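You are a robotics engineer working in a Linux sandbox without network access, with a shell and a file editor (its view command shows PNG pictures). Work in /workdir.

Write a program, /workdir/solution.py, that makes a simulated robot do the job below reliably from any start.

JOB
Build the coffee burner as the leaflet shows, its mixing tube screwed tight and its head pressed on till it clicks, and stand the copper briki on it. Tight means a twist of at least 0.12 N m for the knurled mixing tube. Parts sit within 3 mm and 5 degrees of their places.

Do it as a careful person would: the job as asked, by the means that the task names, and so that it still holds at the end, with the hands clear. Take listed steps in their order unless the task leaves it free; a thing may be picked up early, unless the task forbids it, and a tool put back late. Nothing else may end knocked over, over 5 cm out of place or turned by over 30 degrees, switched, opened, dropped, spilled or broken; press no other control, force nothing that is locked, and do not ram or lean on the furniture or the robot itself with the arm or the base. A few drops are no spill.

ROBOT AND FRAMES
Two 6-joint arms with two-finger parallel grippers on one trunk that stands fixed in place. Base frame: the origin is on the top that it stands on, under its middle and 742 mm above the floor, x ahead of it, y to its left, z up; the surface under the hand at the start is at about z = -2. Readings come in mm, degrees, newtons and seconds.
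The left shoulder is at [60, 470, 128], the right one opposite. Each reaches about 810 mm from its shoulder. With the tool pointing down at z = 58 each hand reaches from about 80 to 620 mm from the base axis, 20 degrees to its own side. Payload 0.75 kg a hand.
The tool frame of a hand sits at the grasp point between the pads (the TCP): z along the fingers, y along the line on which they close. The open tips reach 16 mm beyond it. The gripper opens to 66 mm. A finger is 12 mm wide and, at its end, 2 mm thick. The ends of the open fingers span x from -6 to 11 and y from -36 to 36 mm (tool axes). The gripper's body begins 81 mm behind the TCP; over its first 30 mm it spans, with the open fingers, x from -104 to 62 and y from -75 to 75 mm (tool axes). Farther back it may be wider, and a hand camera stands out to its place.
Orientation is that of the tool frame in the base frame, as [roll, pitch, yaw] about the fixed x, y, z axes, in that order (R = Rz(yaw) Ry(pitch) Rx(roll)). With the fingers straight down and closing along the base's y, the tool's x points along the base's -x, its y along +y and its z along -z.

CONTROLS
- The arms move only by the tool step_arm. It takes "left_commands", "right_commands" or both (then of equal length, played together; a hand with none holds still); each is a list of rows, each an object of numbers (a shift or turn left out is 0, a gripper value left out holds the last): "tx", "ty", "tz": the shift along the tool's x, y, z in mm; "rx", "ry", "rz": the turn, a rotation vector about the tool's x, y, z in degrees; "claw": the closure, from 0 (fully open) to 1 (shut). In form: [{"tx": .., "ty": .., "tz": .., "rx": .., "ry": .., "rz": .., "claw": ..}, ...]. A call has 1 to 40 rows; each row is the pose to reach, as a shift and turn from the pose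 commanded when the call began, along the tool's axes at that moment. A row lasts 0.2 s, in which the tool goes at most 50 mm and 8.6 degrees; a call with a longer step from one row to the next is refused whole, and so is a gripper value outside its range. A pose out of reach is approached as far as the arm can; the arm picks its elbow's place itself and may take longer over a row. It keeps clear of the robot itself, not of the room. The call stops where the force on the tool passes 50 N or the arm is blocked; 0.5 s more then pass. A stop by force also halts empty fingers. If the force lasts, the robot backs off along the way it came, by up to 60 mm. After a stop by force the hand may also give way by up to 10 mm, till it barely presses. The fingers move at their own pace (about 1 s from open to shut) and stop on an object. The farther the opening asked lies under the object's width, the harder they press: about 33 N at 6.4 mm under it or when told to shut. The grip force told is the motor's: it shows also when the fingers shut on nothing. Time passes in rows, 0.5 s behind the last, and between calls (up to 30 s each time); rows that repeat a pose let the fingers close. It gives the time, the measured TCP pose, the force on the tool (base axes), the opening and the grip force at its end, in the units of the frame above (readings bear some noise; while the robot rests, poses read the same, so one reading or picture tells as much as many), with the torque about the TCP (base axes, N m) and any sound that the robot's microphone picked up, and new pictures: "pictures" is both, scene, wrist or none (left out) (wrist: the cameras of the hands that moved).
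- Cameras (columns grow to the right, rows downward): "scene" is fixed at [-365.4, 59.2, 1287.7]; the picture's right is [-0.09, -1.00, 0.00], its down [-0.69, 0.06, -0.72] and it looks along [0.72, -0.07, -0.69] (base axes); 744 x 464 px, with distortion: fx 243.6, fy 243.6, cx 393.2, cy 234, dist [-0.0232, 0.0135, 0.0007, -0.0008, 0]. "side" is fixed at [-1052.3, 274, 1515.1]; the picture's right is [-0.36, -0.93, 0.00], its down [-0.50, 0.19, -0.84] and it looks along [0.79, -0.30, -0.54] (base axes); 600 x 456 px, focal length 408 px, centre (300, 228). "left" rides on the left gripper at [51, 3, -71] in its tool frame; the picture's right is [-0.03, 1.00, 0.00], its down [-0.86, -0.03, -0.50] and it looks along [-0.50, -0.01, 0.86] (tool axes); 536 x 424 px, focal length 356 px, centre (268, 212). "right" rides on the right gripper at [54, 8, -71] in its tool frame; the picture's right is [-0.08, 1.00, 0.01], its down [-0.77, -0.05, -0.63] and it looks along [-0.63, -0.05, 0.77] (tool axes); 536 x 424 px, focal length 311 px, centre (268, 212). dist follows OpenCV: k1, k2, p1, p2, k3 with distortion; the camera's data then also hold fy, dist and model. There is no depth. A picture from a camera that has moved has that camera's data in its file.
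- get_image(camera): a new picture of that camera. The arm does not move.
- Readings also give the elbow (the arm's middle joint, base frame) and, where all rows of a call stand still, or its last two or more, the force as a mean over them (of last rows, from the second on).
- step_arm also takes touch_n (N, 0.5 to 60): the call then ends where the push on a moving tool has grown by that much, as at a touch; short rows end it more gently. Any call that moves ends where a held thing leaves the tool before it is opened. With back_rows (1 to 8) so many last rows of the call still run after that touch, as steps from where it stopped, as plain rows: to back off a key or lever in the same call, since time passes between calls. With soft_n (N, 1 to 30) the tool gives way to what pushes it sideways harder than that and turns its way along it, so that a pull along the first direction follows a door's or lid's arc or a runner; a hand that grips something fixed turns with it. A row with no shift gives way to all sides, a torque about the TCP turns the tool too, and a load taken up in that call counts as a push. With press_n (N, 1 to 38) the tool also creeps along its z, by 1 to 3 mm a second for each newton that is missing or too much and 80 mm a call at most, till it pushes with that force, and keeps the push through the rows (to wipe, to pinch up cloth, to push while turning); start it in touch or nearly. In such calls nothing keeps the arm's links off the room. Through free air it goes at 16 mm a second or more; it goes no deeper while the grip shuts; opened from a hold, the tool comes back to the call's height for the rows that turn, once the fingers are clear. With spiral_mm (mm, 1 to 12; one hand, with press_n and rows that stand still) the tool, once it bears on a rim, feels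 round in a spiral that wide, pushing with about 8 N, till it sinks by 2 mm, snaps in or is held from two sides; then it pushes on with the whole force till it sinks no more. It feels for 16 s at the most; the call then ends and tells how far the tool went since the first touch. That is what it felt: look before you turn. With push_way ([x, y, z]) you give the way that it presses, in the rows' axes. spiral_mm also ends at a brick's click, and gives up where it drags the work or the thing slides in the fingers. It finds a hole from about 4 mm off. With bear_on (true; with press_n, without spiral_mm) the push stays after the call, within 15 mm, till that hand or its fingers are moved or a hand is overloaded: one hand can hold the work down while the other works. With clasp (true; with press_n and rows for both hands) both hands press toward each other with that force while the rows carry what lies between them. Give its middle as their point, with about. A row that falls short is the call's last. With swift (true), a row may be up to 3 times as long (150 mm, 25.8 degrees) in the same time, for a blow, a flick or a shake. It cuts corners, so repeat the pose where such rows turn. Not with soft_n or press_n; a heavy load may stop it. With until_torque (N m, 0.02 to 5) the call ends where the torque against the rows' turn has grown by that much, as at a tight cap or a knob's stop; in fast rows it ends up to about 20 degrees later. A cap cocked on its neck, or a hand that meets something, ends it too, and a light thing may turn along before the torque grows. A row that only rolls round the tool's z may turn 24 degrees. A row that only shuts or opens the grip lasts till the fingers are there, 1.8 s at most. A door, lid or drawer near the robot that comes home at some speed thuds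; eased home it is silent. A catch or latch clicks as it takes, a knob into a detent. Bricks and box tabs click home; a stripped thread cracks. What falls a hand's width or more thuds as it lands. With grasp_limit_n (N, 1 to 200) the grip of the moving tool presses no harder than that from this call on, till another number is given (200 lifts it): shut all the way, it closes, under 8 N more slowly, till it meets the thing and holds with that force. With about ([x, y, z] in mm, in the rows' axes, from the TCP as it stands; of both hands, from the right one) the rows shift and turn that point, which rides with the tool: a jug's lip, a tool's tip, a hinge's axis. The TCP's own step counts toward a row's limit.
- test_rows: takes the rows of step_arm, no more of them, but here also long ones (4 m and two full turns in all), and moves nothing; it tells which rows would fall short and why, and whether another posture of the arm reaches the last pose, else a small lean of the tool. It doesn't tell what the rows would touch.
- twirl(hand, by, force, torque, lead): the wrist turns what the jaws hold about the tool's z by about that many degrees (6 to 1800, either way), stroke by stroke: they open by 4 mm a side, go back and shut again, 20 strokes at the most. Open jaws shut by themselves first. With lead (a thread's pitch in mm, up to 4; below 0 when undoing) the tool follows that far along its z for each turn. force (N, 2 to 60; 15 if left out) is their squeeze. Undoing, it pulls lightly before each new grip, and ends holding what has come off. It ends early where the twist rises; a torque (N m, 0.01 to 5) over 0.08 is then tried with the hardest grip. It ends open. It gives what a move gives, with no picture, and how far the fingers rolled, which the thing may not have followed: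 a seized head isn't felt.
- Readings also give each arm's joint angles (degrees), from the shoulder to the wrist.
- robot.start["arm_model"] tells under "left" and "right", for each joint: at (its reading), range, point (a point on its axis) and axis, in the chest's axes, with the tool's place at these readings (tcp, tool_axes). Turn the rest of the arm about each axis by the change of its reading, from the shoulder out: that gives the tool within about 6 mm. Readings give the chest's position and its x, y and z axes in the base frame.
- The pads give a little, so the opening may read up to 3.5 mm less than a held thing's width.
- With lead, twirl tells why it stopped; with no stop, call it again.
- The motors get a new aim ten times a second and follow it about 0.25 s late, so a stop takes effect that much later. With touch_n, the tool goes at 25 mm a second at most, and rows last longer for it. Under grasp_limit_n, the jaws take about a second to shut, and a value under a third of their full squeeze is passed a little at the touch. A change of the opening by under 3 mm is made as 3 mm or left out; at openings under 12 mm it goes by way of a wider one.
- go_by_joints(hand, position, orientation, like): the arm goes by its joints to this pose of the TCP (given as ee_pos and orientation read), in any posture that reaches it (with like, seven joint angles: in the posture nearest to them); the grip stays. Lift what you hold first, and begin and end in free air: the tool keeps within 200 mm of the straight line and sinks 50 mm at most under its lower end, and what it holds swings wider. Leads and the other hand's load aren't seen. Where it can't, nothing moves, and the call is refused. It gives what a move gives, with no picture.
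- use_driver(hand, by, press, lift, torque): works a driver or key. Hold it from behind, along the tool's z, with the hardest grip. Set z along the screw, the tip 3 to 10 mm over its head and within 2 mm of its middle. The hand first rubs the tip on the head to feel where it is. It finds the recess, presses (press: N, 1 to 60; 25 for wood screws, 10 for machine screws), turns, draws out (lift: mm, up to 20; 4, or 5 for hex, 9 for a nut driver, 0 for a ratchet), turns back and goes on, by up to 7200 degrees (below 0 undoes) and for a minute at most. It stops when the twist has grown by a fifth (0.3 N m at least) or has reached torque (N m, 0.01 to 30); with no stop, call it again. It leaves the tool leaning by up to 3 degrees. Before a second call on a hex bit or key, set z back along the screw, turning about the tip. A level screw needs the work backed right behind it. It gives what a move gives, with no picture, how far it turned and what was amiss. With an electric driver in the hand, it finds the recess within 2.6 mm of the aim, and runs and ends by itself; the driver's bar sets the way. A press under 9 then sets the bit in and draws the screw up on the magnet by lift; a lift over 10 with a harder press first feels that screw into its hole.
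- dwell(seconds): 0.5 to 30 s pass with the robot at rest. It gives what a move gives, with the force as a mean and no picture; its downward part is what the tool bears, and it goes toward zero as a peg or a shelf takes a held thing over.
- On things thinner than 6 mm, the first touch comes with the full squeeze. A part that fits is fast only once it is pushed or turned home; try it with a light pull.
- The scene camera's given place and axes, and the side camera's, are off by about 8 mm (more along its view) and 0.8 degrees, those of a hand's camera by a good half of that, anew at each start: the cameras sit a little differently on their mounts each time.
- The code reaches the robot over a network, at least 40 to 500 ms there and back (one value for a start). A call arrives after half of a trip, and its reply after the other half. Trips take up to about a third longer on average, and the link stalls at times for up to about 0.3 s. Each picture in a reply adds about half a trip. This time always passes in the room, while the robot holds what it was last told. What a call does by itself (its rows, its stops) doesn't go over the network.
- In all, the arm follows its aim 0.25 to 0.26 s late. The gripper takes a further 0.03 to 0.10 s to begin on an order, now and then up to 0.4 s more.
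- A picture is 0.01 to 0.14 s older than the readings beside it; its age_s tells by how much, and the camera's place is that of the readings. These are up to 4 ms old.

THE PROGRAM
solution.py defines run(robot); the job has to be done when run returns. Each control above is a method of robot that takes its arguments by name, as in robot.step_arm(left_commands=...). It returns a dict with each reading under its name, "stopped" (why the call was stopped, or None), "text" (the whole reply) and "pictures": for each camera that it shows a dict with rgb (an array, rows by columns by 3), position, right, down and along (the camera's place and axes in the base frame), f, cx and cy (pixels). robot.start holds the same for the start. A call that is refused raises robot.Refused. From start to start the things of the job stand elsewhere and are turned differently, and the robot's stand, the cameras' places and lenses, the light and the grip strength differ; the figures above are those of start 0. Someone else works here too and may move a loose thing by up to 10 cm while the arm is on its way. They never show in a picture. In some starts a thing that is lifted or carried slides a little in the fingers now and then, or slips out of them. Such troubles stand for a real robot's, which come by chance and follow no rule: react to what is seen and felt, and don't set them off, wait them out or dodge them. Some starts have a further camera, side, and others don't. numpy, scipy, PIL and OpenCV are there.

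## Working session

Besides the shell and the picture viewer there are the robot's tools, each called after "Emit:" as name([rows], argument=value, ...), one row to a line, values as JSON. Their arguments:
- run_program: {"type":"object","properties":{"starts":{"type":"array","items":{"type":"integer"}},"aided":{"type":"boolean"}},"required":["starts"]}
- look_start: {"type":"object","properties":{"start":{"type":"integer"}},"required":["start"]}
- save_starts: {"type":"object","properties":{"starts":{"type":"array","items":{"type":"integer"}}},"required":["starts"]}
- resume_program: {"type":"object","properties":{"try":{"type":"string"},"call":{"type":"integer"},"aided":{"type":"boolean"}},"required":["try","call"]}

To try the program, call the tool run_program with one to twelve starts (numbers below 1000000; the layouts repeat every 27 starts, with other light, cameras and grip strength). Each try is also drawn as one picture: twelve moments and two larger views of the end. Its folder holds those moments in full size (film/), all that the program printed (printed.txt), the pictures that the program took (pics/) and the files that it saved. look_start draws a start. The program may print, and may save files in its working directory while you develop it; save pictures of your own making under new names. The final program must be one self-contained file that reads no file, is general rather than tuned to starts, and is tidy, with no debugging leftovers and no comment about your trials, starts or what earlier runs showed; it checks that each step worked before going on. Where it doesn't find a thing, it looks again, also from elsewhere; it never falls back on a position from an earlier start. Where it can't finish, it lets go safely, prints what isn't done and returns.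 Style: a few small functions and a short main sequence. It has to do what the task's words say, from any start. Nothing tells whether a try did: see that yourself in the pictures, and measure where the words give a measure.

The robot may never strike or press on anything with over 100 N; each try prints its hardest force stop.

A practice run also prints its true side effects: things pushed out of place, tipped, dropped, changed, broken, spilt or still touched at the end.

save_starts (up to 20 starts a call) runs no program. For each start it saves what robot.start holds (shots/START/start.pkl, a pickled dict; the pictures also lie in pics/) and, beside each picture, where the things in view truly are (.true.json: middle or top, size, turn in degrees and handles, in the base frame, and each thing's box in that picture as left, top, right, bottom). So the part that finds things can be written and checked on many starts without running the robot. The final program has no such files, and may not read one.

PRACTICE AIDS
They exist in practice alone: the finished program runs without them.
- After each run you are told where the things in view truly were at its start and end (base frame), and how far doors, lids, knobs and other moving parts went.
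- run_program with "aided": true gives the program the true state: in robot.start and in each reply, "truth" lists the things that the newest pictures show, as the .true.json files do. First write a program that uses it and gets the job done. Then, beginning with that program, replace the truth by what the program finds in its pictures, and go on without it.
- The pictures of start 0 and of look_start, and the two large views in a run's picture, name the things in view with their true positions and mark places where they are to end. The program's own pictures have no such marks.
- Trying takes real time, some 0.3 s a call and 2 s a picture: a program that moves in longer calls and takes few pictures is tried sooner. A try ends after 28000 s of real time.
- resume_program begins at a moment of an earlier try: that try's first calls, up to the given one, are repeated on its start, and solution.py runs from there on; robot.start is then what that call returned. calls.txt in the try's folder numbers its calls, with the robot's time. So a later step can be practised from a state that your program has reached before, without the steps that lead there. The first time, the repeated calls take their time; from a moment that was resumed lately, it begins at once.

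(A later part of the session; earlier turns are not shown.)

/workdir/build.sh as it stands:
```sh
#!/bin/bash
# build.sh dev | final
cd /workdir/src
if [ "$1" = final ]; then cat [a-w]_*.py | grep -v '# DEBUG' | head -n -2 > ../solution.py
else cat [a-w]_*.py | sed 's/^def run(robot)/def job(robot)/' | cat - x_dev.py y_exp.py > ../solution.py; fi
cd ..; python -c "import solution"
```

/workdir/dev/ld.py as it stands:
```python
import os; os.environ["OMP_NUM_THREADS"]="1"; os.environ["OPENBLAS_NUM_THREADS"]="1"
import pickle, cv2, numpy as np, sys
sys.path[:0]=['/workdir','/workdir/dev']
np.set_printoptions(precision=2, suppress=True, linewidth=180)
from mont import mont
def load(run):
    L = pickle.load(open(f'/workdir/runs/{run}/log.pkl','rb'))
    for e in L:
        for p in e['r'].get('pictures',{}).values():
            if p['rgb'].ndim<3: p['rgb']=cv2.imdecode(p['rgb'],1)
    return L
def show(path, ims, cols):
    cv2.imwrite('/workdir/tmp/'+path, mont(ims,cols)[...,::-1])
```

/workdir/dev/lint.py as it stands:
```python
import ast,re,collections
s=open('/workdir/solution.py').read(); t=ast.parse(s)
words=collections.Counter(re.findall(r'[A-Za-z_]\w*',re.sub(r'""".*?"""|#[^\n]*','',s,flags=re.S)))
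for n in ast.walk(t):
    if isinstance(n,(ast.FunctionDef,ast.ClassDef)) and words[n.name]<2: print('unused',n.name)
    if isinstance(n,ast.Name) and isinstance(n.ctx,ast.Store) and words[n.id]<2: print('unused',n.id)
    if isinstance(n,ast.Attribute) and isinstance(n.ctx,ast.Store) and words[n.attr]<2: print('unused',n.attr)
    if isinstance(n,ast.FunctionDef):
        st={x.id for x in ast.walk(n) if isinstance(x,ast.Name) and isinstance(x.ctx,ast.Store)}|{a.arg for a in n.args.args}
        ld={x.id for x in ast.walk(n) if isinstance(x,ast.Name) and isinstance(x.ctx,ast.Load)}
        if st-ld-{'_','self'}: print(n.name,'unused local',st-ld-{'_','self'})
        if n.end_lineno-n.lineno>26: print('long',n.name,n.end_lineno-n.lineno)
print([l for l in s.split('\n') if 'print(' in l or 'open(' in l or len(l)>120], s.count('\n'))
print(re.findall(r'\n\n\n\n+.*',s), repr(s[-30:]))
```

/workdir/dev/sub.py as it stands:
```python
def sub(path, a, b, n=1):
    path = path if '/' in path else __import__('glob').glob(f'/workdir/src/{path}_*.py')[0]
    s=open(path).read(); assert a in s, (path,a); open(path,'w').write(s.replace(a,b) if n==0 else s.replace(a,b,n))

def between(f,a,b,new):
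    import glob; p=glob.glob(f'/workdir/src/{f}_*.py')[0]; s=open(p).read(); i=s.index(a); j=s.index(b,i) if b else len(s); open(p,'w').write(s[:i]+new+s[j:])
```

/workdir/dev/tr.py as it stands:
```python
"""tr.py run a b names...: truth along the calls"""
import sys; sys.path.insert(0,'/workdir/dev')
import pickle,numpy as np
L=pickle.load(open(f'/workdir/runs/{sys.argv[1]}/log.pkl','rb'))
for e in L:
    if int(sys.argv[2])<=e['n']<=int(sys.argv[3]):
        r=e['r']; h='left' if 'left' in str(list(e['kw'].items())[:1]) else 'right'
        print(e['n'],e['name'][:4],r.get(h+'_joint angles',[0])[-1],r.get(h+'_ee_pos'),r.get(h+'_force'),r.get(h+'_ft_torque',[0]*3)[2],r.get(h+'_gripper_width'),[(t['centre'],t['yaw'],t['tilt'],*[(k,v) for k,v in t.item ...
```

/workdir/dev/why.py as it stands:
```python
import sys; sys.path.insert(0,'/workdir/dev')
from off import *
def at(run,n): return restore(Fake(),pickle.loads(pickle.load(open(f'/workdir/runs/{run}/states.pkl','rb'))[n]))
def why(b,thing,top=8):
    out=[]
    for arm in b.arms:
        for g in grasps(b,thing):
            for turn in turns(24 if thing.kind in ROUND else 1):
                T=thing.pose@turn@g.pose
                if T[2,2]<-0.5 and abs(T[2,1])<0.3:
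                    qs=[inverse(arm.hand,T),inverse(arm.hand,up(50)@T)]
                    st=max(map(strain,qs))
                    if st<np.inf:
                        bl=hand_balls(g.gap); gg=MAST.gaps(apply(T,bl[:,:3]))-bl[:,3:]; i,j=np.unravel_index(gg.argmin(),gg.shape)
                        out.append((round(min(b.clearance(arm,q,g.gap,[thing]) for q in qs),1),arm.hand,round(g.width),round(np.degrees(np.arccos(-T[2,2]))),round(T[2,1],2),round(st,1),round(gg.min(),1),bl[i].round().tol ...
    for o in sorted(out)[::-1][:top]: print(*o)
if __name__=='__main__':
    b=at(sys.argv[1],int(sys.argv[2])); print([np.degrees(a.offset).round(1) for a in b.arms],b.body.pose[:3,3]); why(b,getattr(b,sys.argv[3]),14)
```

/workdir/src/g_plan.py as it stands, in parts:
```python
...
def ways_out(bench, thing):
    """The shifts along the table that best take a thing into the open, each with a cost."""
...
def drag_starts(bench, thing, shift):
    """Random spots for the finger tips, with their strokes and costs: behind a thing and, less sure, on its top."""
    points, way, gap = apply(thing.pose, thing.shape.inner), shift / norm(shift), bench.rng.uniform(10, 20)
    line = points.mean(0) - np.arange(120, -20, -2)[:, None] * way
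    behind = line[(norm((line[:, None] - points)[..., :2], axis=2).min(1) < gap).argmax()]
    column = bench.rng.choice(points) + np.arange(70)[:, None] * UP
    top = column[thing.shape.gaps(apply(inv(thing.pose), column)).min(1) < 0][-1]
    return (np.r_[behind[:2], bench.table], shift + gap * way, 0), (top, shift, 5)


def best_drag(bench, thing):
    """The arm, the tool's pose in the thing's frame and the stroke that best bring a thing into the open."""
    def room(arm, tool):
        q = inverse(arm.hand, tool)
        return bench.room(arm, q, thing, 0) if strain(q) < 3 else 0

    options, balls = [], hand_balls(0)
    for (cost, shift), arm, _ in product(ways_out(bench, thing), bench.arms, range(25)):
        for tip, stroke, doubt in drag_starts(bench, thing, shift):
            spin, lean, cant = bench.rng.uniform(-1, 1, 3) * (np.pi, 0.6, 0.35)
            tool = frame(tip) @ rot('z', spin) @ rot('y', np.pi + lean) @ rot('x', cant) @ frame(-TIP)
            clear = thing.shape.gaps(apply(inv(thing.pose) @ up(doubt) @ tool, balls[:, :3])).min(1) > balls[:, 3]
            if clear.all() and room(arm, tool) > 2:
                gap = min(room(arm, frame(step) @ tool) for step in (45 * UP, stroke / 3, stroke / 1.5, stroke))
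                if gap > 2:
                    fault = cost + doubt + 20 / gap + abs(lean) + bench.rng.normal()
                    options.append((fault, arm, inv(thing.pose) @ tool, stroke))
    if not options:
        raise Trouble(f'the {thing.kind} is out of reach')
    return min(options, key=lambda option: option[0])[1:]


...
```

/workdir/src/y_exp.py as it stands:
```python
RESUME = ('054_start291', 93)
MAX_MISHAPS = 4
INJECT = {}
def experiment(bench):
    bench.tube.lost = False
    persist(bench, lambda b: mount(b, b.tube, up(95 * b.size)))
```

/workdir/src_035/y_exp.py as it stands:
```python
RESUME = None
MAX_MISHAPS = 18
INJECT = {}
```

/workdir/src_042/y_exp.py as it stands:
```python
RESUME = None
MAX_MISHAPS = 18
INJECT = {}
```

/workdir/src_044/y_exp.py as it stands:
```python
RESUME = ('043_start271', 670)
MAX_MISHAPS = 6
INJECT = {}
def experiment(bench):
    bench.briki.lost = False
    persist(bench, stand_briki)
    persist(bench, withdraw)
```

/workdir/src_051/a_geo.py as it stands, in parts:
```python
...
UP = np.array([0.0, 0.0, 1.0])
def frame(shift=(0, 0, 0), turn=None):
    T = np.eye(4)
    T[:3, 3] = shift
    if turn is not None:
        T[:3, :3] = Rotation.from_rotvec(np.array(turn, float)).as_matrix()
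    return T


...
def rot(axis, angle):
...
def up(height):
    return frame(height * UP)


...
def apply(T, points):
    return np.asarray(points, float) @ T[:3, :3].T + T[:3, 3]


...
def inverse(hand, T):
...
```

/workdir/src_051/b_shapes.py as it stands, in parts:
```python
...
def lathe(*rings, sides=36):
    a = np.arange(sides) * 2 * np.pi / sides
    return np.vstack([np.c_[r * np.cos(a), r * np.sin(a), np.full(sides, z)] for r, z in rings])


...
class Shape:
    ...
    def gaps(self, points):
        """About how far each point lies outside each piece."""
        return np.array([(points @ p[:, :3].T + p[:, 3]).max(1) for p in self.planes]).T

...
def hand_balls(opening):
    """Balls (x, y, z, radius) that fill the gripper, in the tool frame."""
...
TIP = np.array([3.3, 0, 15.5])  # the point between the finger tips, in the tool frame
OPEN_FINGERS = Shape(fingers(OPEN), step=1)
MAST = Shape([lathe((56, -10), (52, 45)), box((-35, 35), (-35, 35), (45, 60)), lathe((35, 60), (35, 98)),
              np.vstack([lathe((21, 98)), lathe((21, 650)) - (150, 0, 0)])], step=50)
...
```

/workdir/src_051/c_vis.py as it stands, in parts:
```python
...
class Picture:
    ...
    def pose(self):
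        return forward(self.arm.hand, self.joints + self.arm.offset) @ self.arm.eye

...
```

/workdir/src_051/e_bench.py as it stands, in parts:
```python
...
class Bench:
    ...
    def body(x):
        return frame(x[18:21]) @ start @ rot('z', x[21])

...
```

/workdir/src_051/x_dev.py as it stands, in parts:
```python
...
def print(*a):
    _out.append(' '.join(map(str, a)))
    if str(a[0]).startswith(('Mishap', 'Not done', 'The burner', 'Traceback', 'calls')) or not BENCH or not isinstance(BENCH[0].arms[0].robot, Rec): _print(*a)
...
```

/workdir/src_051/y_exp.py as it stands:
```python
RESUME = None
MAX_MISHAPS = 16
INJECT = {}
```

```bash
cd /workdir; cat dev/off.py; cat > tmp/t1.py <<'E'
import sys; sys.path.insert(0,'/workdir/dev')
from why import *
import time
for run,n,k in [('054_start291',93,'tube'),('054_start291',145,'tube'),('054_start291',195,'tube'),('054_start291',247,'tube')]:
    b=at(run,n); t=getattr(b,k); t.lost=False
    print(run,n,apply(t.pose,[(0,0,0),(0,0,40)]).round(0).tolist(), b.body.pose[:3,3].round(0))
    print([ (round(c,1),s[:2].round().tolist()) for c,s in ways_out(b,t)[:8]])
    for s in range(3):
        b.rng=np.random.default_rng(s); t0=time.time()
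        try:
            arm,hold,stroke=best_drag(b,t); print('  ',arm.hand,apply(t.pose@hold,TIP).round(0),stroke.round(0),round(time.time()-t0,1))
        except Trouble as e: print(e)
E
python tmp/t1.py
```

```text
import sys; sys.path.insert(0,'/workdir/dev')
from ld import *
from solution import *
import solution as S
from builtins import print
class Fake:
    Refused=RuntimeError
    def __init__(s): s.start=pickle.load(open('/workdir/shots/0/start.pkl','rb')); s.fits=[]; s.n=0
def ck(run,n): return restore(Fake(),pickle.load(open(f'/workdir/runs/{run}/ck_{n}.pkl','rb'))[1])
def pics_of(run,bench,lo=0,hi=1e9):
    L=load(run); out=[]
    for i,e in enumerate(L):
        if 'left_ee_pos' in e['r']:
            for a in bench.arms: a.held=None; a.read(e['r'])
        for a in bench.arms:
            n=e.get('n',i)
            if i and a.hand in e['r']['pictures'] and lo<=n<=hi:
                p=Picture(a,e['r']['pictures'][a.hand]); p.mask_fingers(); p.n=n; p.tag=e.get('tag'); p.truth=e['r'].get('truth'); out.append(p)
    return out
def fresh(run):
    f=Fake(); f.start=load(run)[0]['r']; return Bench(f)
054_start291 93 [[10.0, 55.0, 6.0], [-28.0, 69.0, 6.0]] [152.   8.  -5.]
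[(np.float64(13.6), [87.0, 50.0]), (np.float64(14.2), [71.0, 71.0]), (np.float64(14.3), [61.0, 35.0]), (np.float64(14.9), [49.0, 49.0]), (np.float64(15.0), [68.0, 18.0]), (np.float64(15.1), [50.0, 87.0]), (np.float64(15.7), [35.0, 61.0]), (np.float64(16.6), [26.0, 97.0])]
   left [-4. 68. 13.] [87. 50.  0.] 1.2
   left [-18.  65.  16.] [49. 49.  0.] 1.2
   left [-25.  67.  12.] [61. 35.  0.] 1.2
054_start291 145 [[24.0, 68.0, 6.0], [-16.0, 71.0, 6.0]] [152.   8.  -5.]
[(np.float64(-7.4), [87.0, 50.0]), (np.float64(-7.0), [71.0, 71.0]), (np.float64(-6.9), [61.0, 35.0]), (np.float64(-6.4), [49.0, 49.0]), (np.float64(-6.2), [50.0, 87.0]), (np.float64(-6.2), [68.0, 18.0]), (np.float64(-5.8), [35.0, 61.0]), (np.float64(-5.5), [28.0, 28.0])]
   left [16. 67. 15.] [20. 35.  0.] 1.3
   left [17. 64. 15.] [61. 35.  0.] 1.3
   left [ 7. 77. 13.] [87. 50.  0.] 1.3
054_start291 195 [[32.0, 68.0, 6.0], [-8.0, 71.0, 6.0]] [152.   8.  -5.]
[(np.float64(-7.5), [87.0, 50.0]), (np.float64(-7.2), [71.0, 71.0]), (np.float64(-7.1), [61.0, 35.0]), (np.float64(-6.7), [49.0, 49.0]), (np.float64(-6.5), [50.0, 87.0]), (np.float64(-6.1), [35.0, 61.0]), (np.float64(-6.0), [28.0, 28.0]), (np.float64(-5.6), [35.0, 20.0])]
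   left [12. 76. 14.] [87. 50.  0.] 1.3
   left [25. 64. 15.] [61. 35.  0.] 1.3
   left [30. 74. 14.] [49. 49.  0.] 1.4
054_start291 247 [[31.0, 66.0, 5.0], [-9.0, 71.0, 5.0]] [152.   8.  -5.]
[(np.float64(-7.5), [87.0, 50.0]), (np.float64(-7.1), [71.0, 71.0]), (np.float64(-7.1), [61.0, 35.0]), (np.float64(-6.7), [49.0, 49.0]), (np.float64(-6.5), [50.0, 87.0]), (np.float64(-6.1), [35.0, 61.0]), (np.float64(-6.0), [28.0, 28.0]), (np.float64(-5.5), [20.0, 35.0])]
   left [17. 77. 11.] [28. 28.  0.] 1.3
   left [29. 72. 14.] [61. 35.  0.] 1.3
   left [14. 76. 13.] [87. 50.  0.] 1.3
```

```bash
cd /workdir; cat > tmp/t2.py <<'E'
import sys; sys.path.insert(0,'/workdir/dev')
from why import *
import collections
b=at('054_start291',145); t=b.tube; t.lost=False
balls=hand_balls(0)
for sh in ([68,18,0],[70,0,0],[87,50,0],[-70,0,0],[-68,18,0]):
  shift=np.array(sh,float); C=collections.Counter(); best=-99
  for arm in b.arms[:1]:
    for _ in range(400):
        tip,stroke,doubt=drag_starts(b,t,shift)[0]
        spin, lean, cant = b.rng.uniform(-1, 1, 3) * (np.pi, 0.6, 0.35)
        tool = frame(tip) @ rot('z', spin) @ rot('y', np.pi + lean) @ rot('x', cant) @ frame(-TIP)
        clear = t.shape.gaps(apply(inv(t.pose) @ up(doubt) @ tool, balls[:, :3])).min(1) > balls[:, 3]
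        if not clear.all(): C['thing']+=1; continue
        qs=[inverse(arm.hand,frame(s)@tool) for s in (0*UP,45*UP,stroke/3,stroke/1.5,stroke)]
        if max(map(strain,qs))>3: C['strain']+=1; continue
        g=[b.room(arm,q,t,0) for q in qs]
        best=max(best,min(g))
        C['ok' if min(g)>2 else 'room%d'%np.argmin(g)]+=1
  print(sh,dict(C),round(best,1))
print(np.degrees(b.arms[0].offset).round(1))
E
python tmp/t2.py
```

```text
[68, 18, 0] {'thing': 186, 'room3': 29, 'room2': 39, 'strain': 25, 'room0': 68, 'room4': 20, 'room1': 27, 'ok': 6} 3.6
[70, 0, 0] {'thing': 143, 'room3': 56, 'room0': 37, 'room4': 45, 'room2': 44, 'strain': 33, 'room1': 24, 'ok': 18} 7.3
[87, 50, 0] {'thing': 243, 'strain': 21, 'room2': 30, 'room1': 36, 'room0': 60, 'room3': 10} -5.7
[-70, 0, 0] {'thing': 227, 'room0': 29, 'room3': 33, 'ok': 9, 'room4': 62, 'room2': 14, 'strain': 26} 6.5
[-68, 18, 0] {'thing': 209, 'room4': 36, 'room3': 35, 'room2': 44, 'room0': 42, 'strain': 31, 'ok': 3} 6.6
[-0.6  0.3 -0.5  0.6  1.2 -4. ]
```

```bash
cd /workdir; cat dev/sub.py; python - <<'E'
import sys; sys.path.insert(0,'dev')
from sub import *
sub('g','''"""Random spots for the finger tips, with their strokes and costs: behind a thing and, less sure, on its top."""''','''"""Random spots for the finger tips, with their strokes: one behind a thing and one, less sure, on its top."""''')
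sub('g','bench.rng.uniform(10, 20)','bench.rng.uniform(10, 26)')
sub('g','return (np.r_[behind[:2], bench.table], shift + gap * way, 0), (top, shift, 5)','return (np.r_[behind[:2], bench.table], shift + gap * way), (top, shift)')
sub('g','bench.arms, range(25)):\n        for tip, stroke, doubt in drag_starts(bench, thing, shift):','bench.arms, range(60)):\n        for on_top, (tip, stroke) in enumerate(drag_starts(bench, thing, shift)):')
sub('g','@ up(doubt) @','@ up(5 * on_top) @')
sub('g','cost + doubt + 20 / gap','cost + 9 * on_top + 20 / gap')
sub('b','lathe((56, -10), (52, 45))','lathe((53, -10), (52, 45))')
E
./build.sh; python tmp/t1.py | grep -v float64
```

```text
def sub(path, a, b, n=1):
    path = path if '/' in path else __import__('glob').glob(f'/workdir/src/{path}_*.py')[0]
    s=open(path).read(); assert a in s, (path,a); open(path,'w').write(s.replace(a,b) if n==0 else s.replace(a,b,n))

def between(f,a,b,new):
    import glob; p=glob.glob(f'/workdir/src/{f}_*.py')[0]; s=open(p).read(); i=s.index(a); j=s.index(b,i) if b else len(s); open(p,'w').write(s[:i]+new+s[j:])
054_start291 93 [[10.0, 55.0, 6.0], [-28.0, 69.0, 6.0]] [152.   8.  -5.]
   left [-4. 68. 13.] [87. 50.  0.] 2.9
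   left [-15.  68.  15.] [71. 71.  0.] 2.9
   left [-17.  69.  15.] [87. 50.  0.] 2.9
054_start291 145 [[24.0, 68.0, 6.0], [-16.0, 71.0, 6.0]] [152.   8.  -5.]
   left [-33.  58.  -5.] [90. 24.  0.] 3.2
   left [-26.  69.  -5.] [84.  0.  0.] 3.2
   left [-33.  58.  -5.] [90. 24.  0.] 3.2
054_start291 195 [[32.0, 68.0, 6.0], [-8.0, 71.0, 6.0]] [152.   8.  -5.]
   left [-30.  69.  -5.] [66.  0.  0.] 3.2
   left [-28.  69.  -5.] [62.  0.  0.] 3.2
   left [-25.  80.  -5.] [ 60. -16.   0.] 3.2
054_start291 247 [[31.0, 66.0, 5.0], [-9.0, 71.0, 5.0]] [152.   8.  -5.]
   left [-29.  67.  -5.] [63.  0.  0.] 3.1
   left [-29.  67.  -5.] [62.  0.  0.] 3.1
   left [-29.  67.  -5.] [94.  0.  0.] 3.1
```

Emit:
resume_program(try="054_start291", call=213, aided=true)

```text
start 291: the program ran to its end; ended at 822 s after 199 calls; force stops 0; side effects: none; picture: runs/055_start291/film.png
truly, at the start (base frame, mm): burner body middle [159.0, 9.0, 51.0], turned -82.0 degrees; flame cap middle [260.0, 188.0, 2.0], turned -73.0 degrees; pot rest middle [226.0, -288.0, 34.0], turned -118.0 degrees; pot rest middle [257.0, -304.0, 34.0], turned -118.0 degrees; pot rest middle [288.0, -321.0, 34.0], turned -118.0 degrees; pot rest middle [319.0, -337.0, 34.0], turned -118.0 degrees; copper briki middle [96.0, -149.0, 39.0], turned -164.0 degrees; knurled mixing tube middle [9.0, 80.0, 7.0], turned 156.0 degrees; burner head middle [89.0, 259.0, 4.0], turned 117.0 degrees; cappuccino cup middle [550.0, 586.0, 31.0], turned -49.0 degrees; pot rest rack middle [266.0, -325.0, 7.0], turned -118.0 degrees; leaflet middle [497.0, 132.0, 134.0], turned -78.0 degrees; wine jug middle [464.0, 876.0, 54.0], turned -34.0 degrees
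truly, at the end (base frame, mm): burner body middle [159.0, 9.0, 51.0], turned -82.0 degrees; flame cap middle [260.0, 188.0, 2.0], turned -73.0 degrees; pot rest middle [226.0, -288.0, 34.0], turned -118.0 degrees; pot rest middle [257.0, -304.0, 34.0], turned -118.0 degrees; pot rest middle [288.0, -321.0, 34.0], turned -118.0 degrees; pot rest middle [319.0, -337.0, 34.0], turned -118.0 degrees; copper briki middle [96.0, -149.0, 39.0], turned -164.0 degrees; knurled mixing tube middle [-3.0, 61.0, 7.0], turned -109.0 degrees; burner head middle [89.0, 259.0, 4.0], turned 117.0 degrees; pot rest rack middle [266.0, -325.0, 7.0], turned -118.0 degrees; leaflet middle [497.0, 132.0, 134.0], turned -78.0 degrees
Mishap: no grasp suited the tube as it was
Mishap: no grasp suited the tube as it was
Mishap: the left arm fell short (out of reach)
Mishap: the left arm fell short (out of reach)
Mishap: no grasp suited the tube as it was
Traceback ^
  File "solution.py", line 1774, in experiment
    persist(bench, lambda b: mount(b, b.tube, up(95 * b.size)))
    ~~~~~~~^^^^^^^^^^^^^^^^^^^^^^^^^^^^^^^^^^^^^^^^^^^^^^^^^^^^
  File "solution.py", line 1591, in persist
    mishap(bench, attempt)  # DEBUG
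    ~~~~~~^^^^^^^^^^^^^^^^
  File "solution.py", line 1702, in mishap
    if R.mishaps > MAX_MISHAPS: raise RuntimeError('too many mishaps')
                                ^^^^^^^^^^^^^^^^^^^^^^^^^^^^^^^^^^^^^^
RuntimeError: too many mishaps

calls 292 cpu 34
```

```bash
cd /workdir; grep -v -e 'truth' -e ' tint' runs/055_start291/out.txt | cut -c1-250 | head -70; python dev/tr.py 055_start291 93 292 "knurled mixing tube" | head -30
```

```text
== #93 tube cost inf left lean 0 w 21.5 to [151.94   8.13  87.66]
== #93 drag tube left [-4.24 68.19 13.21] [86.6 50.   0. ]
   #97 look tube 0.71 [-0.8   1.05 -0.1 ] [ 0.04  0.09 -0.97] 0.93
   #102 down [ 0.31 -1.37  0.39  0.19  0.09 -0.09]
      #103 land -0.1 
      #104 land -0.2 
Mishap: no grasp suited the tube as it was
   !! #106 ["left joints allow a turn about the tool's z of: [270.0, -70.0]"] [0.0, 66.0]
   search tube 0.62 [12.46 54.81  5.59] [-1. -0.  0.]
== #143 tube cost inf left lean 0 w 21.5 to [151.94   8.13  87.66]
== #143 drag tube left [-13.99  69.9   15.32] [70.71 70.71  0.  ]
   #147 look tube 0.69 [-3.63  0.43 -0.12] [0.   0.01 1.42] 1
   #152 down [ 0.15  0.39  0.08 -0.12 -0.07  0.03]
      #153 land 1.3 
      #154 land -0.5 
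      #155 land -0.4 
Mishap: no grasp suited the tube as it was
   !! #157 ["left joints allow a turn about the tool's z of: [300.0, -50.0]"] [0.0, 66.0]
   search tube 0.63 [ 9.78 54.38  5.47] [-1.  0.  0.]
== #194 tube cost inf left lean 0 w 21.5 to [151.94   8.13  87.66]
== #194 drag tube left [-15.49  67.25  15.33] [50.  86.6  0. ]
Mishap: the left arm fell short (out of reach)
   !! #197 ["left hand out of reach, approached as far as the arm can: row 4 (row 4: the arm would meet the robot's body; short by 28.0 mm and 2.0 degrees)", "left joints allow a turn about the tool's z of: [200.0, -80.0]"] [66.0, 66.0]
   search tube 0.59 [10.13 54.1   5.47] [-1.  0.  0.]
== #236 tube cost inf left lean 0 w 21.5 to [151.94   8.13  87.66]
== #236 drag tube left [-9.31 62.82 15.47] [60.62 35.    0.  ]
Mishap: the left arm fell short (out of reach)
   !! #239 ["left hand out of reach, approached as far as the arm can: row 11 (row 11: the arm would meet the robot's body; short by 21.0 mm and 0.0 degrees)", "left joints allow a turn about the tool's z of: [120.0, -80.0]"] [66.0, 66.0]
   search tube 0.6 [ 9.81 52.99  5.47] [-1.  0.  0.]
== #279 tube cost inf left lean 0 w 21.5 to [151.94   8.13  87.66]
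== #279 drag tube left [-15.44  65.47  14.8 ] [86.6 50.   0. ]
   #283 look tube 0.75 [-0.46  2.57  0.05] [ 0.01  0.02 -0.86] 0.92
   #288 down [ 1.16  0.21  0.7   0.19  0.02 -0.11]
      #289 land 0.6 
      #290 land 0.6 
Mishap: no grasp suited the tube as it was
   !! #292 ["left joints allow a turn about the tool's z of: [20.0, -330.0]"] [0.0, 66.0]
Traceback ^
  File "solution.py", line 1774, in experiment
    persist(bench, lambda b: mount(b, b.tube, up(95 * b.size)))
    ~~~~~~~^^^^^^^^^^^^^^^^^^^^^^^^^^^^^^^^^^^^^^^^^^^^^^^^^^^^
  File "solution.py", line 1591, in persist
    mishap(bench, attempt)  # DEBUG
    ~~~~~~^^^^^^^^^^^^^^^^
  File "solution.py", line 1702, in mishap
    if R.mishaps > MAX_MISHAPS: raise RuntimeError('too many mishaps')
                                ^^^^^^^^^^^^^^^^^^^^^^^^^^^^^^^^^^^^^^
RuntimeError: too many mishaps

calls 292 cpu 34
94 step -30.5 [79.4, 96.9, 154.3] [0.5, -5.1, 0.5] -0.07 66.0 [([-4.0, 62.0, 7.0], -111.0, 90)]
95 step 93.2 [40.9, 132.1, 143.7] [1.0, -4.8, 0.7] -0.14 66.0 [([-4.0, 62.0, 7.0], -111.0, 90)]
96 step 119.3 [8.3, 76.4, 75.0] [0.4, 4.8, 1.1] -0.02 66.0 [([-4.0, 62.0, 7.0], -111.0, 90)]
97 get_ 0 None None 0 None [([-4.0, 62.0, 7.0], -111.0, 90)]
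98 step 118.7 [7.8, 75.1, 75.6] [-0.3, 2.2, 1.3] -0.06 0.0 [([-4.0, 62.0, 7.0], -111.0, 90)]
99 step 116.7 [7.5, 75.4, 72.2] [-0.8, 0.1, 2.9] 0.09 0.0 [([-4.0, 62.0, 7.0], -111.0, 90)]
100 step 111.1 [7.9, 77.3, 48.1] [-0.9, -1.2, 2.7] -0.02 0.0 [([-4.0, 62.0, 7.0], -111.0, 90)]
101 step 107.7 [8.4, 76.7, 35.9] [0.2, 0.0, 2.6] -0.01 0.0 [([-4.0, 62.0, 7.0], -111.0, 90)]
102 step 106.5 [9.8, 75.8, 31.1] [1.1, -0.8, 2.4] -0.02 0.0 [([-4.0, 62.0, 7.0], -111.0, 90)]
103 step 106.3 [9.7, 78.1, 24.5] [-0.1, 4.1, 2.0] -0.01 0.0 [([-4.0, 62.0, 7.0], -111.0, 90)]
104 step 106.0 [9.5, 77.6, 24.2] [-0.9, 4.3, 6.0] -0.03 0.0 [([-4.0, 62.0, 7.0], -111.0, 90)]
105 step 89.6 [94.8, 128.6, 21.4] [0.7, -4.4, -2.5] 0.15 0.0 [([-4.0, 61.0, 7.0], -110.0, 90)]
106 step 100.6 [95.2, 126.9, 66.2] [-0.7, 0.0, -3.9] 0.01 0.0 [([-4.0, 61.0, 7.0], -110.0, 90)]
107 step 100.6 [94.8, 127.1, 66.4] [0.1, 1.0, -1.1] 0.1 0.0 [([-4.0, 61.0, 7.0], -110.0, 90)]
108 step 107.0 [94.4, 126.9, 100.7] [-0.5, -1.4, -4.7] 0.05 0.0 [([-4.0, 61.0, 7.0], -110.0, 90)]
109 step 107.2 [94.6, 126.6, 100.7] [0.7, -0.1, -2.8] -0.09 66.0 [([-4.0, 61.0, 7.0], -110.0, 90)]
110 step -6.5 [220.9, 452.7, 317.8] [-0.8, -1.3, -2.9] 0.07 66.0 [([-4.0, 61.0, 7.0], -110.0, 90)]
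111 get_ 0 None None 0 None [([-4.0, 61.0, 7.0], -110.0, 90)]
112 step -13.4 [176.4, 357.1, 319.2] [0.2, 0.5, -1.4] 0.1 66.0 [([-4.0, 61.0, 7.0], -110.0, 90)]
113 get_ 0 None None 0 None [([-4.0, 61.0, 7.0], -110.0, 90)]
114 step 0.0 [92.8, 309.2, 317.7] [2.5, -2.0, 2.6] -0.04 66.0 [([-4.0, 61.0, 7.0], -110.0, 90)]
115 get_ 0 None None 0 None [([-4.0, 61.0, 7.0], -110.0, 90)]
116 step 12.2 [-6.2, 321.2, 318.5] [-0.1, -1.7, 0.6] -0.05 66.0 [([-4.0, 61.0, 7.0], -110.0, 90)]
117 get_ 0 None None 0 None [([-4.0, 61.0, 7.0], -110.0, 90)]
118 step -9.5 [0.3, 205.8, 291.6] [-0.9, 4.1, -3.3] 0.07 66.0 [([-4.0, 61.0, 7.0], -110.0, 90)]
119 get_ 0 None None 0 None [([-4.0, 61.0, 7.0], -110.0, 90)]
120 step -7.2 [134.6, 135.3, 277.3] [-1.0, 5.4, -2.7] -0.07 66.0 [([-4.0, 61.0, 7.0], -110.0, 90)]
121 get_ 0 None None 0 None [([-4.0, 61.0, 7.0], -110.0, 90)]
122 step -17.3 [238.2, 176.2, 279.9] [1.2, -2.8, 0.3] 0.06 66.0 [([-4.0, 61.0, 7.0], -110.0, 90)]
123 get_ 0 None None 0 None [([-4.0, 61.0, 7.0], -110.0, 90)]Exception ignored on flushing sys.stdout:
BrokenPipeError: [Errno 32] Broken pipe
```

```bash
cd /workdir; python - <<'E'
import sys; sys.path.insert(0,'dev')
from sub import *
between('g','def drag_starts','def best_drag','''def drag_starts(bench, thing, shift):
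    """Random spots for the finger tips, with their strokes: one behind a thing and one, less sure, on its back."""
    points, way, gap = apply(thing.pose, thing.shape.inner), shift / norm(shift), bench.rng.uniform(10, 26)
    middle = points.mean(0)
    line = middle + bench.rng.uniform(-6, 6) * np.cross(UP, way) - np.arange(120, -20, -2)[:, None] * way
    behind = line[(norm((line[:, None] - points)[..., :2], axis=2).min(1) < gap).argmax()]
    column = bench.rng.choice(points[(points - middle) @ way < 0]) + np.arange(70)[:, None] * UP
    top = column[thing.shape.gaps(apply(inv(thing.pose), column)).min(1) < 0][-1]
    return (np.r_[behind[:2], bench.table], shift + gap * way), (top, shift)


''')
E
./build.sh; python tmp/t1.py | grep -v float64
```

```text
054_start291 93 [[10.0, 55.0, 6.0], [-28.0, 69.0, 6.0]] [152.   8.  -5.]
   left [-48.  66.  -5.] [92.  0.  0.] 3.4
   left [-17.  69.  15.] [87. 50.  0.] 3.4
   left [-41.  55.  -5.] [115.  31.   0.] 3.5
054_start291 145 [[24.0, 68.0, 6.0], [-16.0, 71.0, 6.0]] [152.   8.  -5.]
   left [-38.  62.  -5.] [92. 25.  0.] 4.0
   left [-28.  64.  -5.] [83. 22.  0.] 3.8
   left [-30.  63.  -5.] [113.  30.   0.] 3.7
054_start291 195 [[32.0, 68.0, 6.0], [-8.0, 71.0, 6.0]] [152.   8.  -5.]
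   left [-18.  74.  -5.] [53.  0.  0.] 3.8
   left [-30.  62.  -5.] [121.  32.   0.] 3.8
   left [-20.  65.  -5.] [84. 23.  0.] 3.6
054_start291 247 [[31.0, 66.0, 5.0], [-9.0, 71.0, 5.0]] [152.   8.  -5.]
   left [-17.  72.  -5.] [81.  0.  0.] 3.5
   left [-25.  62.  -5.] [116.  31.   0.] 3.7
   left [-23.  62.  -5.] [86. 23.  0.] 3.8
```

Emit:
resume_program(try="054_start291", call=213, aided=true)

```text
start 291: the program ran to its end; ended at 735 s after 137 calls; force stops 0; side effects: none; picture: runs/056_start291/film.png
truly, at the start (base frame, mm): burner body middle [159.0, 9.0, 51.0], turned -82.0 degrees; flame cap middle [260.0, 188.0, 2.0], turned -73.0 degrees; pot rest middle [226.0, -288.0, 34.0], turned -118.0 degrees; pot rest middle [257.0, -304.0, 34.0], turned -118.0 degrees; pot rest middle [288.0, -321.0, 34.0], turned -118.0 degrees; pot rest middle [319.0, -337.0, 34.0], turned -118.0 degrees; copper briki middle [96.0, -149.0, 39.0], turned -164.0 degrees; knurled mixing tube middle [9.0, 80.0, 7.0], turned 156.0 degrees; burner head middle [89.0, 259.0, 4.0], turned 117.0 degrees; cappuccino cup middle [550.0, 586.0, 31.0], turned -49.0 degrees; pot rest rack middle [266.0, -325.0, 7.0], turned -118.0 degrees; leaflet middle [497.0, 132.0, 134.0], turned -78.0 degrees; wine jug middle [464.0, 876.0, 54.0], turned -34.0 degrees
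truly, at the end (base frame, mm): burner body middle [158.0, 10.0, 51.0], turned -82.0 degrees; flame cap middle [260.0, 188.0, 2.0], turned -73.0 degrees; pot rest middle [226.0, -288.0, 34.0], turned -118.0 degrees; pot rest middle [257.0, -304.0, 34.0], turned -118.0 degrees; pot rest middle [288.0, -321.0, 34.0], turned -118.0 degrees; pot rest middle [319.0, -337.0, 34.0], turned -118.0 degrees; copper briki middle [96.0, -149.0, 39.0], turned -164.0 degrees; knurled mixing tube middle [158.0, 10.0, 109.0], turned -100.0 degrees; burner head middle [89.0, 259.0, 4.0], turned 117.0 degrees; leaflet middle [497.0, 132.0, 134.0], turned -78.0 degrees; pot rest rack middle [266.0, -325.0, 7.0], turned -118.0 degrees
Mishap: no grasp suited the tube as it was
Mishap: no grasp suited the tube as it was
calls 230 cpu 32
```

```bash
cd /workdir; grep -E '^==|Mishap|search' runs/056_start291/out.txt | cut -c1-160; printf 'RESUME = None\nMAX_MISHAPS = 16\nINJECT = {}\n' > src/y_exp.py; ./build.sh; rm -rf src_056; cp -r src src_056; cat dev/end.py; df -h /workdir | tail -1; du -sh runs
```

```text
== #93 tube cost inf left lean 0 w 21.5 to [151.94   8.13  87.66]
== #93 drag tube left [-47.54  65.82  -5.04] [91.51  0.    0.  ]
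Mishap: no grasp suited the tube as it was
   search tube 0.36 [18.66 36.21  5.07] [-1. -0. -0.]
   search tube 0.65 [56.99 28.13  5.69] [-1.  0.  0.]
== #144 tube cost 10.4 left lean 41 w 21.5 to [151.94   8.13  87.66]
== #151 tube cost inf left lean 0 w 21.5 to [151.94   8.13  87.66]
== #151 drag tube left [55.05 38.69 14.81] [35.   60.62  0.  ]
Mishap: no grasp suited the tube as it was
   search tube 0.74 [59.72 44.66  5.52] [ 0.96  0.26 -0.02]
== #199 tube cost 7.2 left lean 49 w 21.5 to [151.94   8.13  87.66]
"""end.py glob: end state against truth (aided runs)"""
import sys,glob,pickle,numpy as np
for r in sorted(sum([glob.glob(f'/workdir/runs/{g}') for g in sys.argv[1:]],[])):
    L=pickle.load(open(r+'/log.pkl','rb')); tr={}
    for e in L:
        for t in e['r'].get('truth',[]): tr[t['name']]=t
    st=pickle.load(open(r+'/states.pkl','rb')); s=pickle.loads(st[max(st)]); 
    b,k=tr['burner body'],tr['copper briki']; a=np.radians(k['yaw']); d=np.array([np.cos(a),np.sin(a)]); n=np.array([-d[1],d[0]])
    off=np.array(k['centre'][:2])-b['centre'][:2]
    seat=s['things'][4]['seat']
    print(r[-3:],'size',round(s['size'],3),b['size'],k['size'],'along',round(off@d-(k['size'][0]-k['size'][1])/2,1),round(off@d/s['size'],1),'across',round(off@n,1),'yaw',k['yaw']-b['yaw'],'tilt',k['tilt'],'believed',None if seat is None else seat[:3,3].round(1),{x:k[x] for x in k if x not in('name','centre','yaw','tilt','size','box')})
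/dev/vda        252G   12G   70G  15% /
9.7G	runs
```

```bash
cd /workdir; ./build.sh final; python dev/lint.py; wc -l solution.py; tail -5 solution.py
```

```text
table_poses unused local {'score'}
unused run
long __init__ 28
long route 27
["            print('Mishap:', trouble)", "    print(f'Not done: {undone}' if undone else 'The burner is built and the briki is on it.')"] 1591
[] "ilt and the briki is on it.')\n"
1591 solution.py
    while steps and persist(bench, steps[0][1]):
        steps.pop(0)
    persist(bench, withdraw)
    undone = ', '.join(name for name, _ in steps)
    print(f'Not done: {undone}' if undone else 'The burner is built and the briki is on it.')
```

Emit:
run_program(starts=[296,297,298,299,300,301,302,303])

```text
start 296: the program ran to its end; ended at 1702 s after 855 calls; force stops 0; side effects: none; picture: runs/057_start296/film.png
truly, at the start (base frame, mm): burner body middle [260.0, 89.0, 58.0], turned 48.0 degrees; flame cap middle [59.0, 319.0, 4.0], turned 123.0 degrees; pot rest middle [223.0, -72.0, 39.0], turned -94.0 degrees; pot rest middle [262.0, -74.0, 39.0], turned -94.0 degrees; pot rest middle [300.0, -77.0, 39.0], turned -94.0 degrees; pot rest middle [339.0, -79.0, 39.0], turned -94.0 degrees; copper briki middle [230.0, -277.0, 44.0], turned -52.0 degrees; knurled mixing tube middle [283.0, 257.0, 9.0], turned 152.0 degrees; burner head middle [186.0, 263.0, 6.0], turned -148.0 degrees; pot rest rack middle [280.0, -91.0, 9.0], turned -94.0 degrees; leaflet middle [529.0, 139.0, 123.0], turned -93.0 degrees
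truly, at the end (base frame, mm): burner body middle [259.0, 89.0, 58.0], turned 49.0 degrees; flame cap middle [259.0, 90.0, 148.0], turned 37.0 degrees; pot rest middle [283.0, 117.0, 132.0], turned 49.0 degrees; pot rest middle [231.0, 114.0, 132.0], turned 139.0 degrees; pot rest middle [236.0, 61.0, 132.0], turned -131.0 degrees; pot rest middle [286.0, 65.0, 132.0], turned -41.0 degrees; copper briki middle [287.0, 120.0, 215.0], turned 48.0 degrees; knurled mixing tube middle [259.0, 89.0, 118.0], turned -144.0 degrees; burner head middle [259.0, 89.0, 139.0], turned 66.0 degrees; ouzo glass middle [531.0, -516.0, 54.0], turned -40.0 degrees; cappuccino cup middle [553.0, 561.0, 33.0], turned -90.0 degrees
Mishap: the rest is not seen where it should be
The burner is built and the briki is on it.

start 297: the program ran to its end; ended at 914 s after 531 calls; force stops 0; side effects: none; picture: runs/057_start297/film.png
truly, at the start (base frame, mm): burner body middle [170.0, -102.0, 54.0], turned 7.0 degrees; flame cap middle [162.0, 67.0, 4.0], turned 47.0 degrees; pot rest middle [236.0, -480.0, 37.0], turned -16.0 degrees; pot rest middle [246.0, -445.0, 37.0], turned -16.0 degrees; pot rest middle [256.0, -410.0, 37.0], turned -16.0 degrees; pot rest middle [266.0, -375.0, 37.0], turned -16.0 degrees; copper briki middle [219.0, -239.0, 41.0], turned 60.0 degrees; knurled mixing tube middle [29.0, 266.0, 9.0], turned -158.0 degrees; burner head middle [66.0, 114.0, 5.0], turned 100.0 degrees; cappuccino cup middle [392.0, 437.0, 30.0], turned -64.0 degrees; pot rest rack middle [265.0, -431.0, 8.0], turned -16.0 degrees; leaflet middle [476.0, -108.0, 131.0], turned -64.0 degrees; wine jug middle [318.0, 773.0, 53.0], turned -26.0 degrees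; ouzo glass middle [637.0, -566.0, 52.0], turned -71.0 degrees
truly, at the end (base frame, mm): burner body middle [169.0, -103.0, 54.0], turned 5.0 degrees; flame cap middle [169.0, -102.0, 138.0], turned 54.0 degrees; pot rest middle [134.0, -104.0, 124.0], turned -175.0 degrees; pot rest middle [203.0, -99.0, 124.0], turned 5.0 degrees; pot rest middle [166.0, -68.0, 124.0], turned 95.0 degrees; pot rest middle [173.0, -137.0, 124.0], turned -85.0 degrees; copper briki middle [209.0, -99.0, 201.0], turned 5.0 degrees; knurled mixing tube middle [169.0, -103.0, 110.0], turned -124.0 degrees; burner head middle [169.0, -103.0, 130.0], turned 76.0 degrees; pot rest rack middle [264.0, -431.0, 8.0], turned -16.0 degrees; cappuccino cup middle [392.0, 437.0, 30.0], turned -64.0 degrees; wine jug middle [318.0, 773.0, 53.0], turned -26.0 degrees
The burner is built and the briki is on it.

start 298: the program ran to its end; ended at 1100 s after 646 calls; force stops 0; side effects: none; picture: runs/057_start298/film.png
truly, at the start (base frame, mm): burner body middle [143.0, -5.0, 50.0], turned 97.0 degrees; flame cap middle [316.0, 202.0, 2.0], turned -67.0 degrees; pot rest middle [79.0, -108.0, 33.0], turned -107.0 degrees; pot rest middle [112.0, -118.0, 33.0], turned -107.0 degrees; pot rest middle [145.0, -127.0, 33.0], turned -107.0 degrees; pot rest middle [178.0, -137.0, 33.0], turned -107.0 degrees; copper briki middle [198.0, -298.0, 38.0], turned -31.0 degrees; knurled mixing tube middle [228.0, 125.0, 7.0], turned 69.0 degrees; burner head middle [2.0, 144.0, 3.0], turned 170.0 degrees; cappuccino cup middle [473.0, 552.0, 29.0], turned -58.0 degrees; ouzo glass middle [609.0, -427.0, 52.0], turned -19.0 degrees; leaflet middle [470.0, -77.0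, 124.0], turned -77.0 degrees; pot rest rack middle [125.0, -136.0, 6.0], turned -107.0 degrees
truly, at the end (base frame, mm): burner body middle [144.0, -8.0, 50.0], turned 97.0 degrees; flame cap middle [144.0, -8.0, 130.0], turned -74.0 degrees; pot rest middle [142.0, 25.0, 116.0], turned 97.0 degrees; pot rest middle [177.0, -3.0, 116.0], turned 7.0 degrees; pot rest middle [149.0, -40.0, 116.0], turned -83.0 degrees; pot rest middle [112.0, -11.0, 116.0], turned -173.0 degrees; copper briki middle [139.0, 30.0, 190.0], turned 97.0 degrees; burner head middle [144.0, -8.0, 122.0], turned -153.0 degrees; cappuccino cup middle [473.0, 552.0, 29.0], turned -58.0 degrees
The burner is built and the briki is on it.

start 299: the program ran to its end; ended at 1137 s after 718 calls; force stops 0; side effects: none; picture: runs/057_start299/film.png
truly, at the start (base frame, mm): burner body middle [158.0, 45.0, 52.0], turned -148.0 degrees; flame cap middle [303.0, 230.0, -1.0], turned -137.0 degrees; pot rest middle [120.0, -109.0, 34.0], turned -84.0 degrees; pot rest middle [158.0, -105.0, 34.0], turned -84.0 degrees; pot rest middle [197.0, -101.0, 34.0], turned -84.0 degrees; pot rest middle [235.0, -97.0, 34.0], turned -84.0 degrees; copper briki middle [333.0, -223.0, 39.0], turned -53.0 degrees; knurled mixing tube middle [311.0, 136.0, 4.0], turned 157.0 degrees; burner head middle [170.0, 237.0, 0.0], turned 54.0 degrees; leaflet middle [481.0, 150.0, 128.0], turned -93.0 degrees; pot rest rack middle [179.0, -118.0, 4.0], turned -84.0 degrees; ouzo glass middle [605.0, -409.0, 49.0], turned -67.0 degrees
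truly, at the end (base frame, mm): burner body middle [157.0, 47.0, 52.0], turned -149.0 degrees; flame cap middle [157.0, 48.0, 142.0], turned -166.0 degrees; pot rest middle [188.0, 66.0, 126.0], turned 31.0 degrees; pot rest middle [177.0, 17.0, 126.0], turned -59.0 degrees; pot rest middle [125.0, 30.0, 126.0], turned -149.0 degrees; pot rest middle [138.0, 79.0, 126.0], turned 121.0 degrees; copper briki middle [122.0, 25.0, 209.0], turned -149.0 degrees; burner head middle [157.0, 47.0, 133.0], turned 135.0 degrees; cappuccino cup middle [438.0, 653.0, 27.0], turned -118.0 degrees
The burner is built and the briki is on it.

start 300: the program ran to its end; ended at 1113 s after 636 calls; force stops 1, the hardest at 50 N; side effects: none; picture: runs/057_start300/film.png
truly, at the start (base frame, mm): burner body middle [181.0, -9.0, 50.0], turned 176.0 degrees; flame cap middle [122.0, 243.0, -2.0], turned -31.0 degrees; pot rest middle [99.0, -127.0, 32.0], turned -107.0 degrees; pot rest middle [135.0, -137.0, 32.0], turned -107.0 degrees; pot rest middle [170.0, -148.0, 32.0], turned -107.0 degrees; pot rest middle [206.0, -158.0, 32.0], turned -107.0 degrees; copper briki middle [137.0, -310.0, 37.0], turned 6.0 degrees; knurled mixing tube middle [222.0, 143.0, 3.0], turned -74.0 degrees; burner head middle [255.0, 348.0, 0.0], turned 148.0 degrees; leaflet middle [462.0, -177.0, 120.0], turned -101.0 degrees; pot rest rack middle [148.0, -157.0, 3.0], turned -107.0 degrees; ouzo glass middle [354.0, -575.0, 47.0], turned -68.0 degrees
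truly, at the end (base frame, mm): burner body middle [181.0, -9.0, 50.0], turned 176.0 degrees; flame cap middle [181.0, -9.0, 136.0], turned -155.0 degrees; pot rest middle [216.0, -12.0, 121.0], turned -4.0 degrees; pot rest middle [178.0, -44.0, 121.0], turned -94.0 degrees; pot rest middle [145.0, -6.0, 121.0], turned 176.0 degrees; pot rest middle [183.0, 26.0, 121.0], turned 86.0 degrees; copper briki middle [140.0, -5.0, 201.0], turned 176.0 degrees; knurled mixing tube middle [181.0, -9.0, 108.0], turned -98.0 degrees; burner head middle [181.0, -9.0, 128.0], turned -140.0 degrees; ouzo glass middle [354.0, -575.0, 47.0], turned -68.0 degrees
Mishap: the right arm fell short (stopped in row 3 (right hand): the force on the tool passed its limit at 50 N (the readings are from after the stop); the commanded pose is now the measured one)
The burner is built and the briki is on it.

start 301: the program ran to its end; ended at 1244 s after 686 calls; force stops 0; side effects: none; picture: runs/057_start301/film.png
truly, at the start (base frame, mm): burner body middle [225.0, 34.0, 53.0], turned -62.0 degrees; flame cap middle [191.0, 222.0, 2.0], turned -83.0 degrees; pot rest middle [36.0, -132.0, 36.0], turned -115.0 degrees; pot rest middle [70.0, -148.0, 36.0], turned -115.0 degrees; pot rest middle [103.0, -163.0, 36.0], turned -115.0 degrees; pot rest middle [137.0, -179.0, 36.0], turned -115.0 degrees; copper briki middle [217.0, -337.0, 40.0], turned 40.0 degrees; knurled mixing tube middle [112.0, 174.0, 7.0], turned 125.0 degrees; burner head middle [97.0, 327.0, 3.0], turned -79.0 degrees; leaflet middle [502.0, 7.0, 123.0], turned -83.0 degrees; ouzo glass middle [601.0, -441.0, 52.0], turned -9.0 degrees; pot rest rack middle [80.0, -169.0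, 6.0], turned -115.0 degrees
truly, at the end (base frame, mm): burner body middle [225.0, 35.0, 53.0], turned -63.0 degrees; flame cap middle [225.0, 36.0, 139.0], turned 19.0 degrees; pot rest middle [241.0, 4.0, 125.0], turned -63.0 degrees; pot rest middle [194.0, 19.0, 125.0], turned -153.0 degrees; pot rest middle [209.0, 67.0, 125.0], turned 117.0 degrees; copper briki middle [243.0, -1.0, 204.0], turned -64.0 degrees; knurled mixing tube middle [225.0, 35.0, 111.0], turned -90.0 degrees; burner head middle [225.0, 35.0, 131.0], turned 33.0 degrees; cappuccino cup middle [550.0, 557.0, 32.0], turned -115.0 degrees
The burner is built and the briki is on it.

start 302: the program ran to its end; ended at 2295 s after 1427 calls; force stops 0; side effects: none; picture: runs/057_start302/film.png
truly, at the start (base frame, mm): burner body middle [184.0, -15.0, 46.0], turned -154.0 degrees; flame cap middle [24.0, 93.0, -1.0], turned 76.0 degrees; pot rest middle [237.0, -303.0, 30.0], turned -164.0 degrees; pot rest middle [246.0, -336.0, 30.0], turned -164.0 degrees; pot rest middle [256.0, -368.0, 30.0], turned -164.0 degrees; pot rest middle [266.0, -401.0, 30.0], turned -164.0 degrees; copper briki middle [61.0, -247.0, 35.0], turned -4.0 degrees; knurled mixing tube middle [55.0, 177.0, 4.0], turned 19.0 degrees; burner head middle [258.0, 122.0, 1.0], turned 69.0 degrees; pot rest rack middle [238.0, -356.0, 3.0], turned -164.0 degrees; ouzo glass middle [376.0, -619.0, 46.0], turned -131.0 degrees; cappuccino cup middle [602.0, 369.0, 30.0], turned -125.0 degrees
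truly, at the end (base frame, mm): burner body middle [152.0, -87.0, 46.0], turned -89.0 degrees; flame cap middle [171.0, -182.0, -1.0], turned -169.0 degrees; pot rest middle [153.0, -119.0, 112.0], turned -89.0 degrees; pot rest middle [150.0, -55.0, 112.0], turned 91.0 degrees; pot rest middle [162.0, -53.0, 111.0], turned 91.0 degrees; pot rest middle [185.0, -86.0, 112.0], turned 1.0 degrees; copper briki middle [154.0, -124.0, 184.0], turned -88.0 degrees; knurled mixing tube middle [152.0, -87.0, 99.0], turned -16.0 degrees; burner head middle [152.0, -87.0, 117.0], turned 115.0 degrees; pot rest rack middle [233.0, -360.0, 3.0], turned -163.0 degrees; ouzo glass middle [376.0, -619.0, 46.0], turned -131.0 degrees
Mishap: the rest slipped out of the fingers
Mishap: the rest is not seen where it should be
Mishap: the fingers did not close on the rest
Mishap: the rest slipped out of the fingers
Mishap: the body is not seen where it should be
Mishap: the rest does not go into its seat
Mishap: the rest does not go into its seat
Mishap: the rest does not go into its seat
The burner is built and the briki is on it.

start 303: the program ran to its end; ended at 1162 s after 751 calls; force stops 0; side effects: none; picture: runs/057_start303/film.png
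truly, at the start (base frame, mm): burner body middle [145.0, 99.0, 49.0], turned 36.0 degrees; flame cap middle [178.0, 398.0, 2.0], turned -157.0 degrees; pot rest middle [53.0, -284.0, 33.0], turned -39.0 degrees; pot rest middle [75.0, -258.0, 33.0], turned -39.0 degrees; pot rest middle [96.0, -232.0, 33.0], turned -39.0 degrees; pot rest middle [117.0, -207.0, 33.0], turned -39.0 degrees; copper briki middle [223.0, -104.0, 37.0], turned 21.0 degrees; knurled mixing tube middle [-4.0, -82.0, 7.0], turned -26.0 degrees; burner head middle [200.0, 260.0, 4.0], turned 83.0 degrees; leaflet middle [454.0, -7.0, 136.0], turned -94.0 degrees; pot rest rack middle [96.0, -254.0, 6.0], turned -39.0 degrees
truly, at the end (base frame, mm): burner body middle [144.0, 103.0, 49.0], turned 30.0 degrees; flame cap middle [144.0, 104.0, 126.0], turned 53.0 degrees; pot rest middle [116.0, 88.0, 113.0], turned -151.0 degrees; pot rest middle [127.0, 132.0, 113.0], turned 119.0 degrees; pot rest middle [172.0, 119.0, 113.0], turned 30.0 degrees; pot rest middle [160.0, 74.0, 113.0], turned -61.0 degrees; copper briki middle [176.0, 121.0, 184.0], turned 29.0 degrees; burner head middle [144.0, 103.0, 119.0], turned 61.0 degrees; pot rest rack middle [95.0, -257.0, 6.0], turned -40.0 degrees; ouzo glass middle [562.0, -489.0, 48.0], turned -32.0 degrees
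The burner is built and the briki is on it.
```

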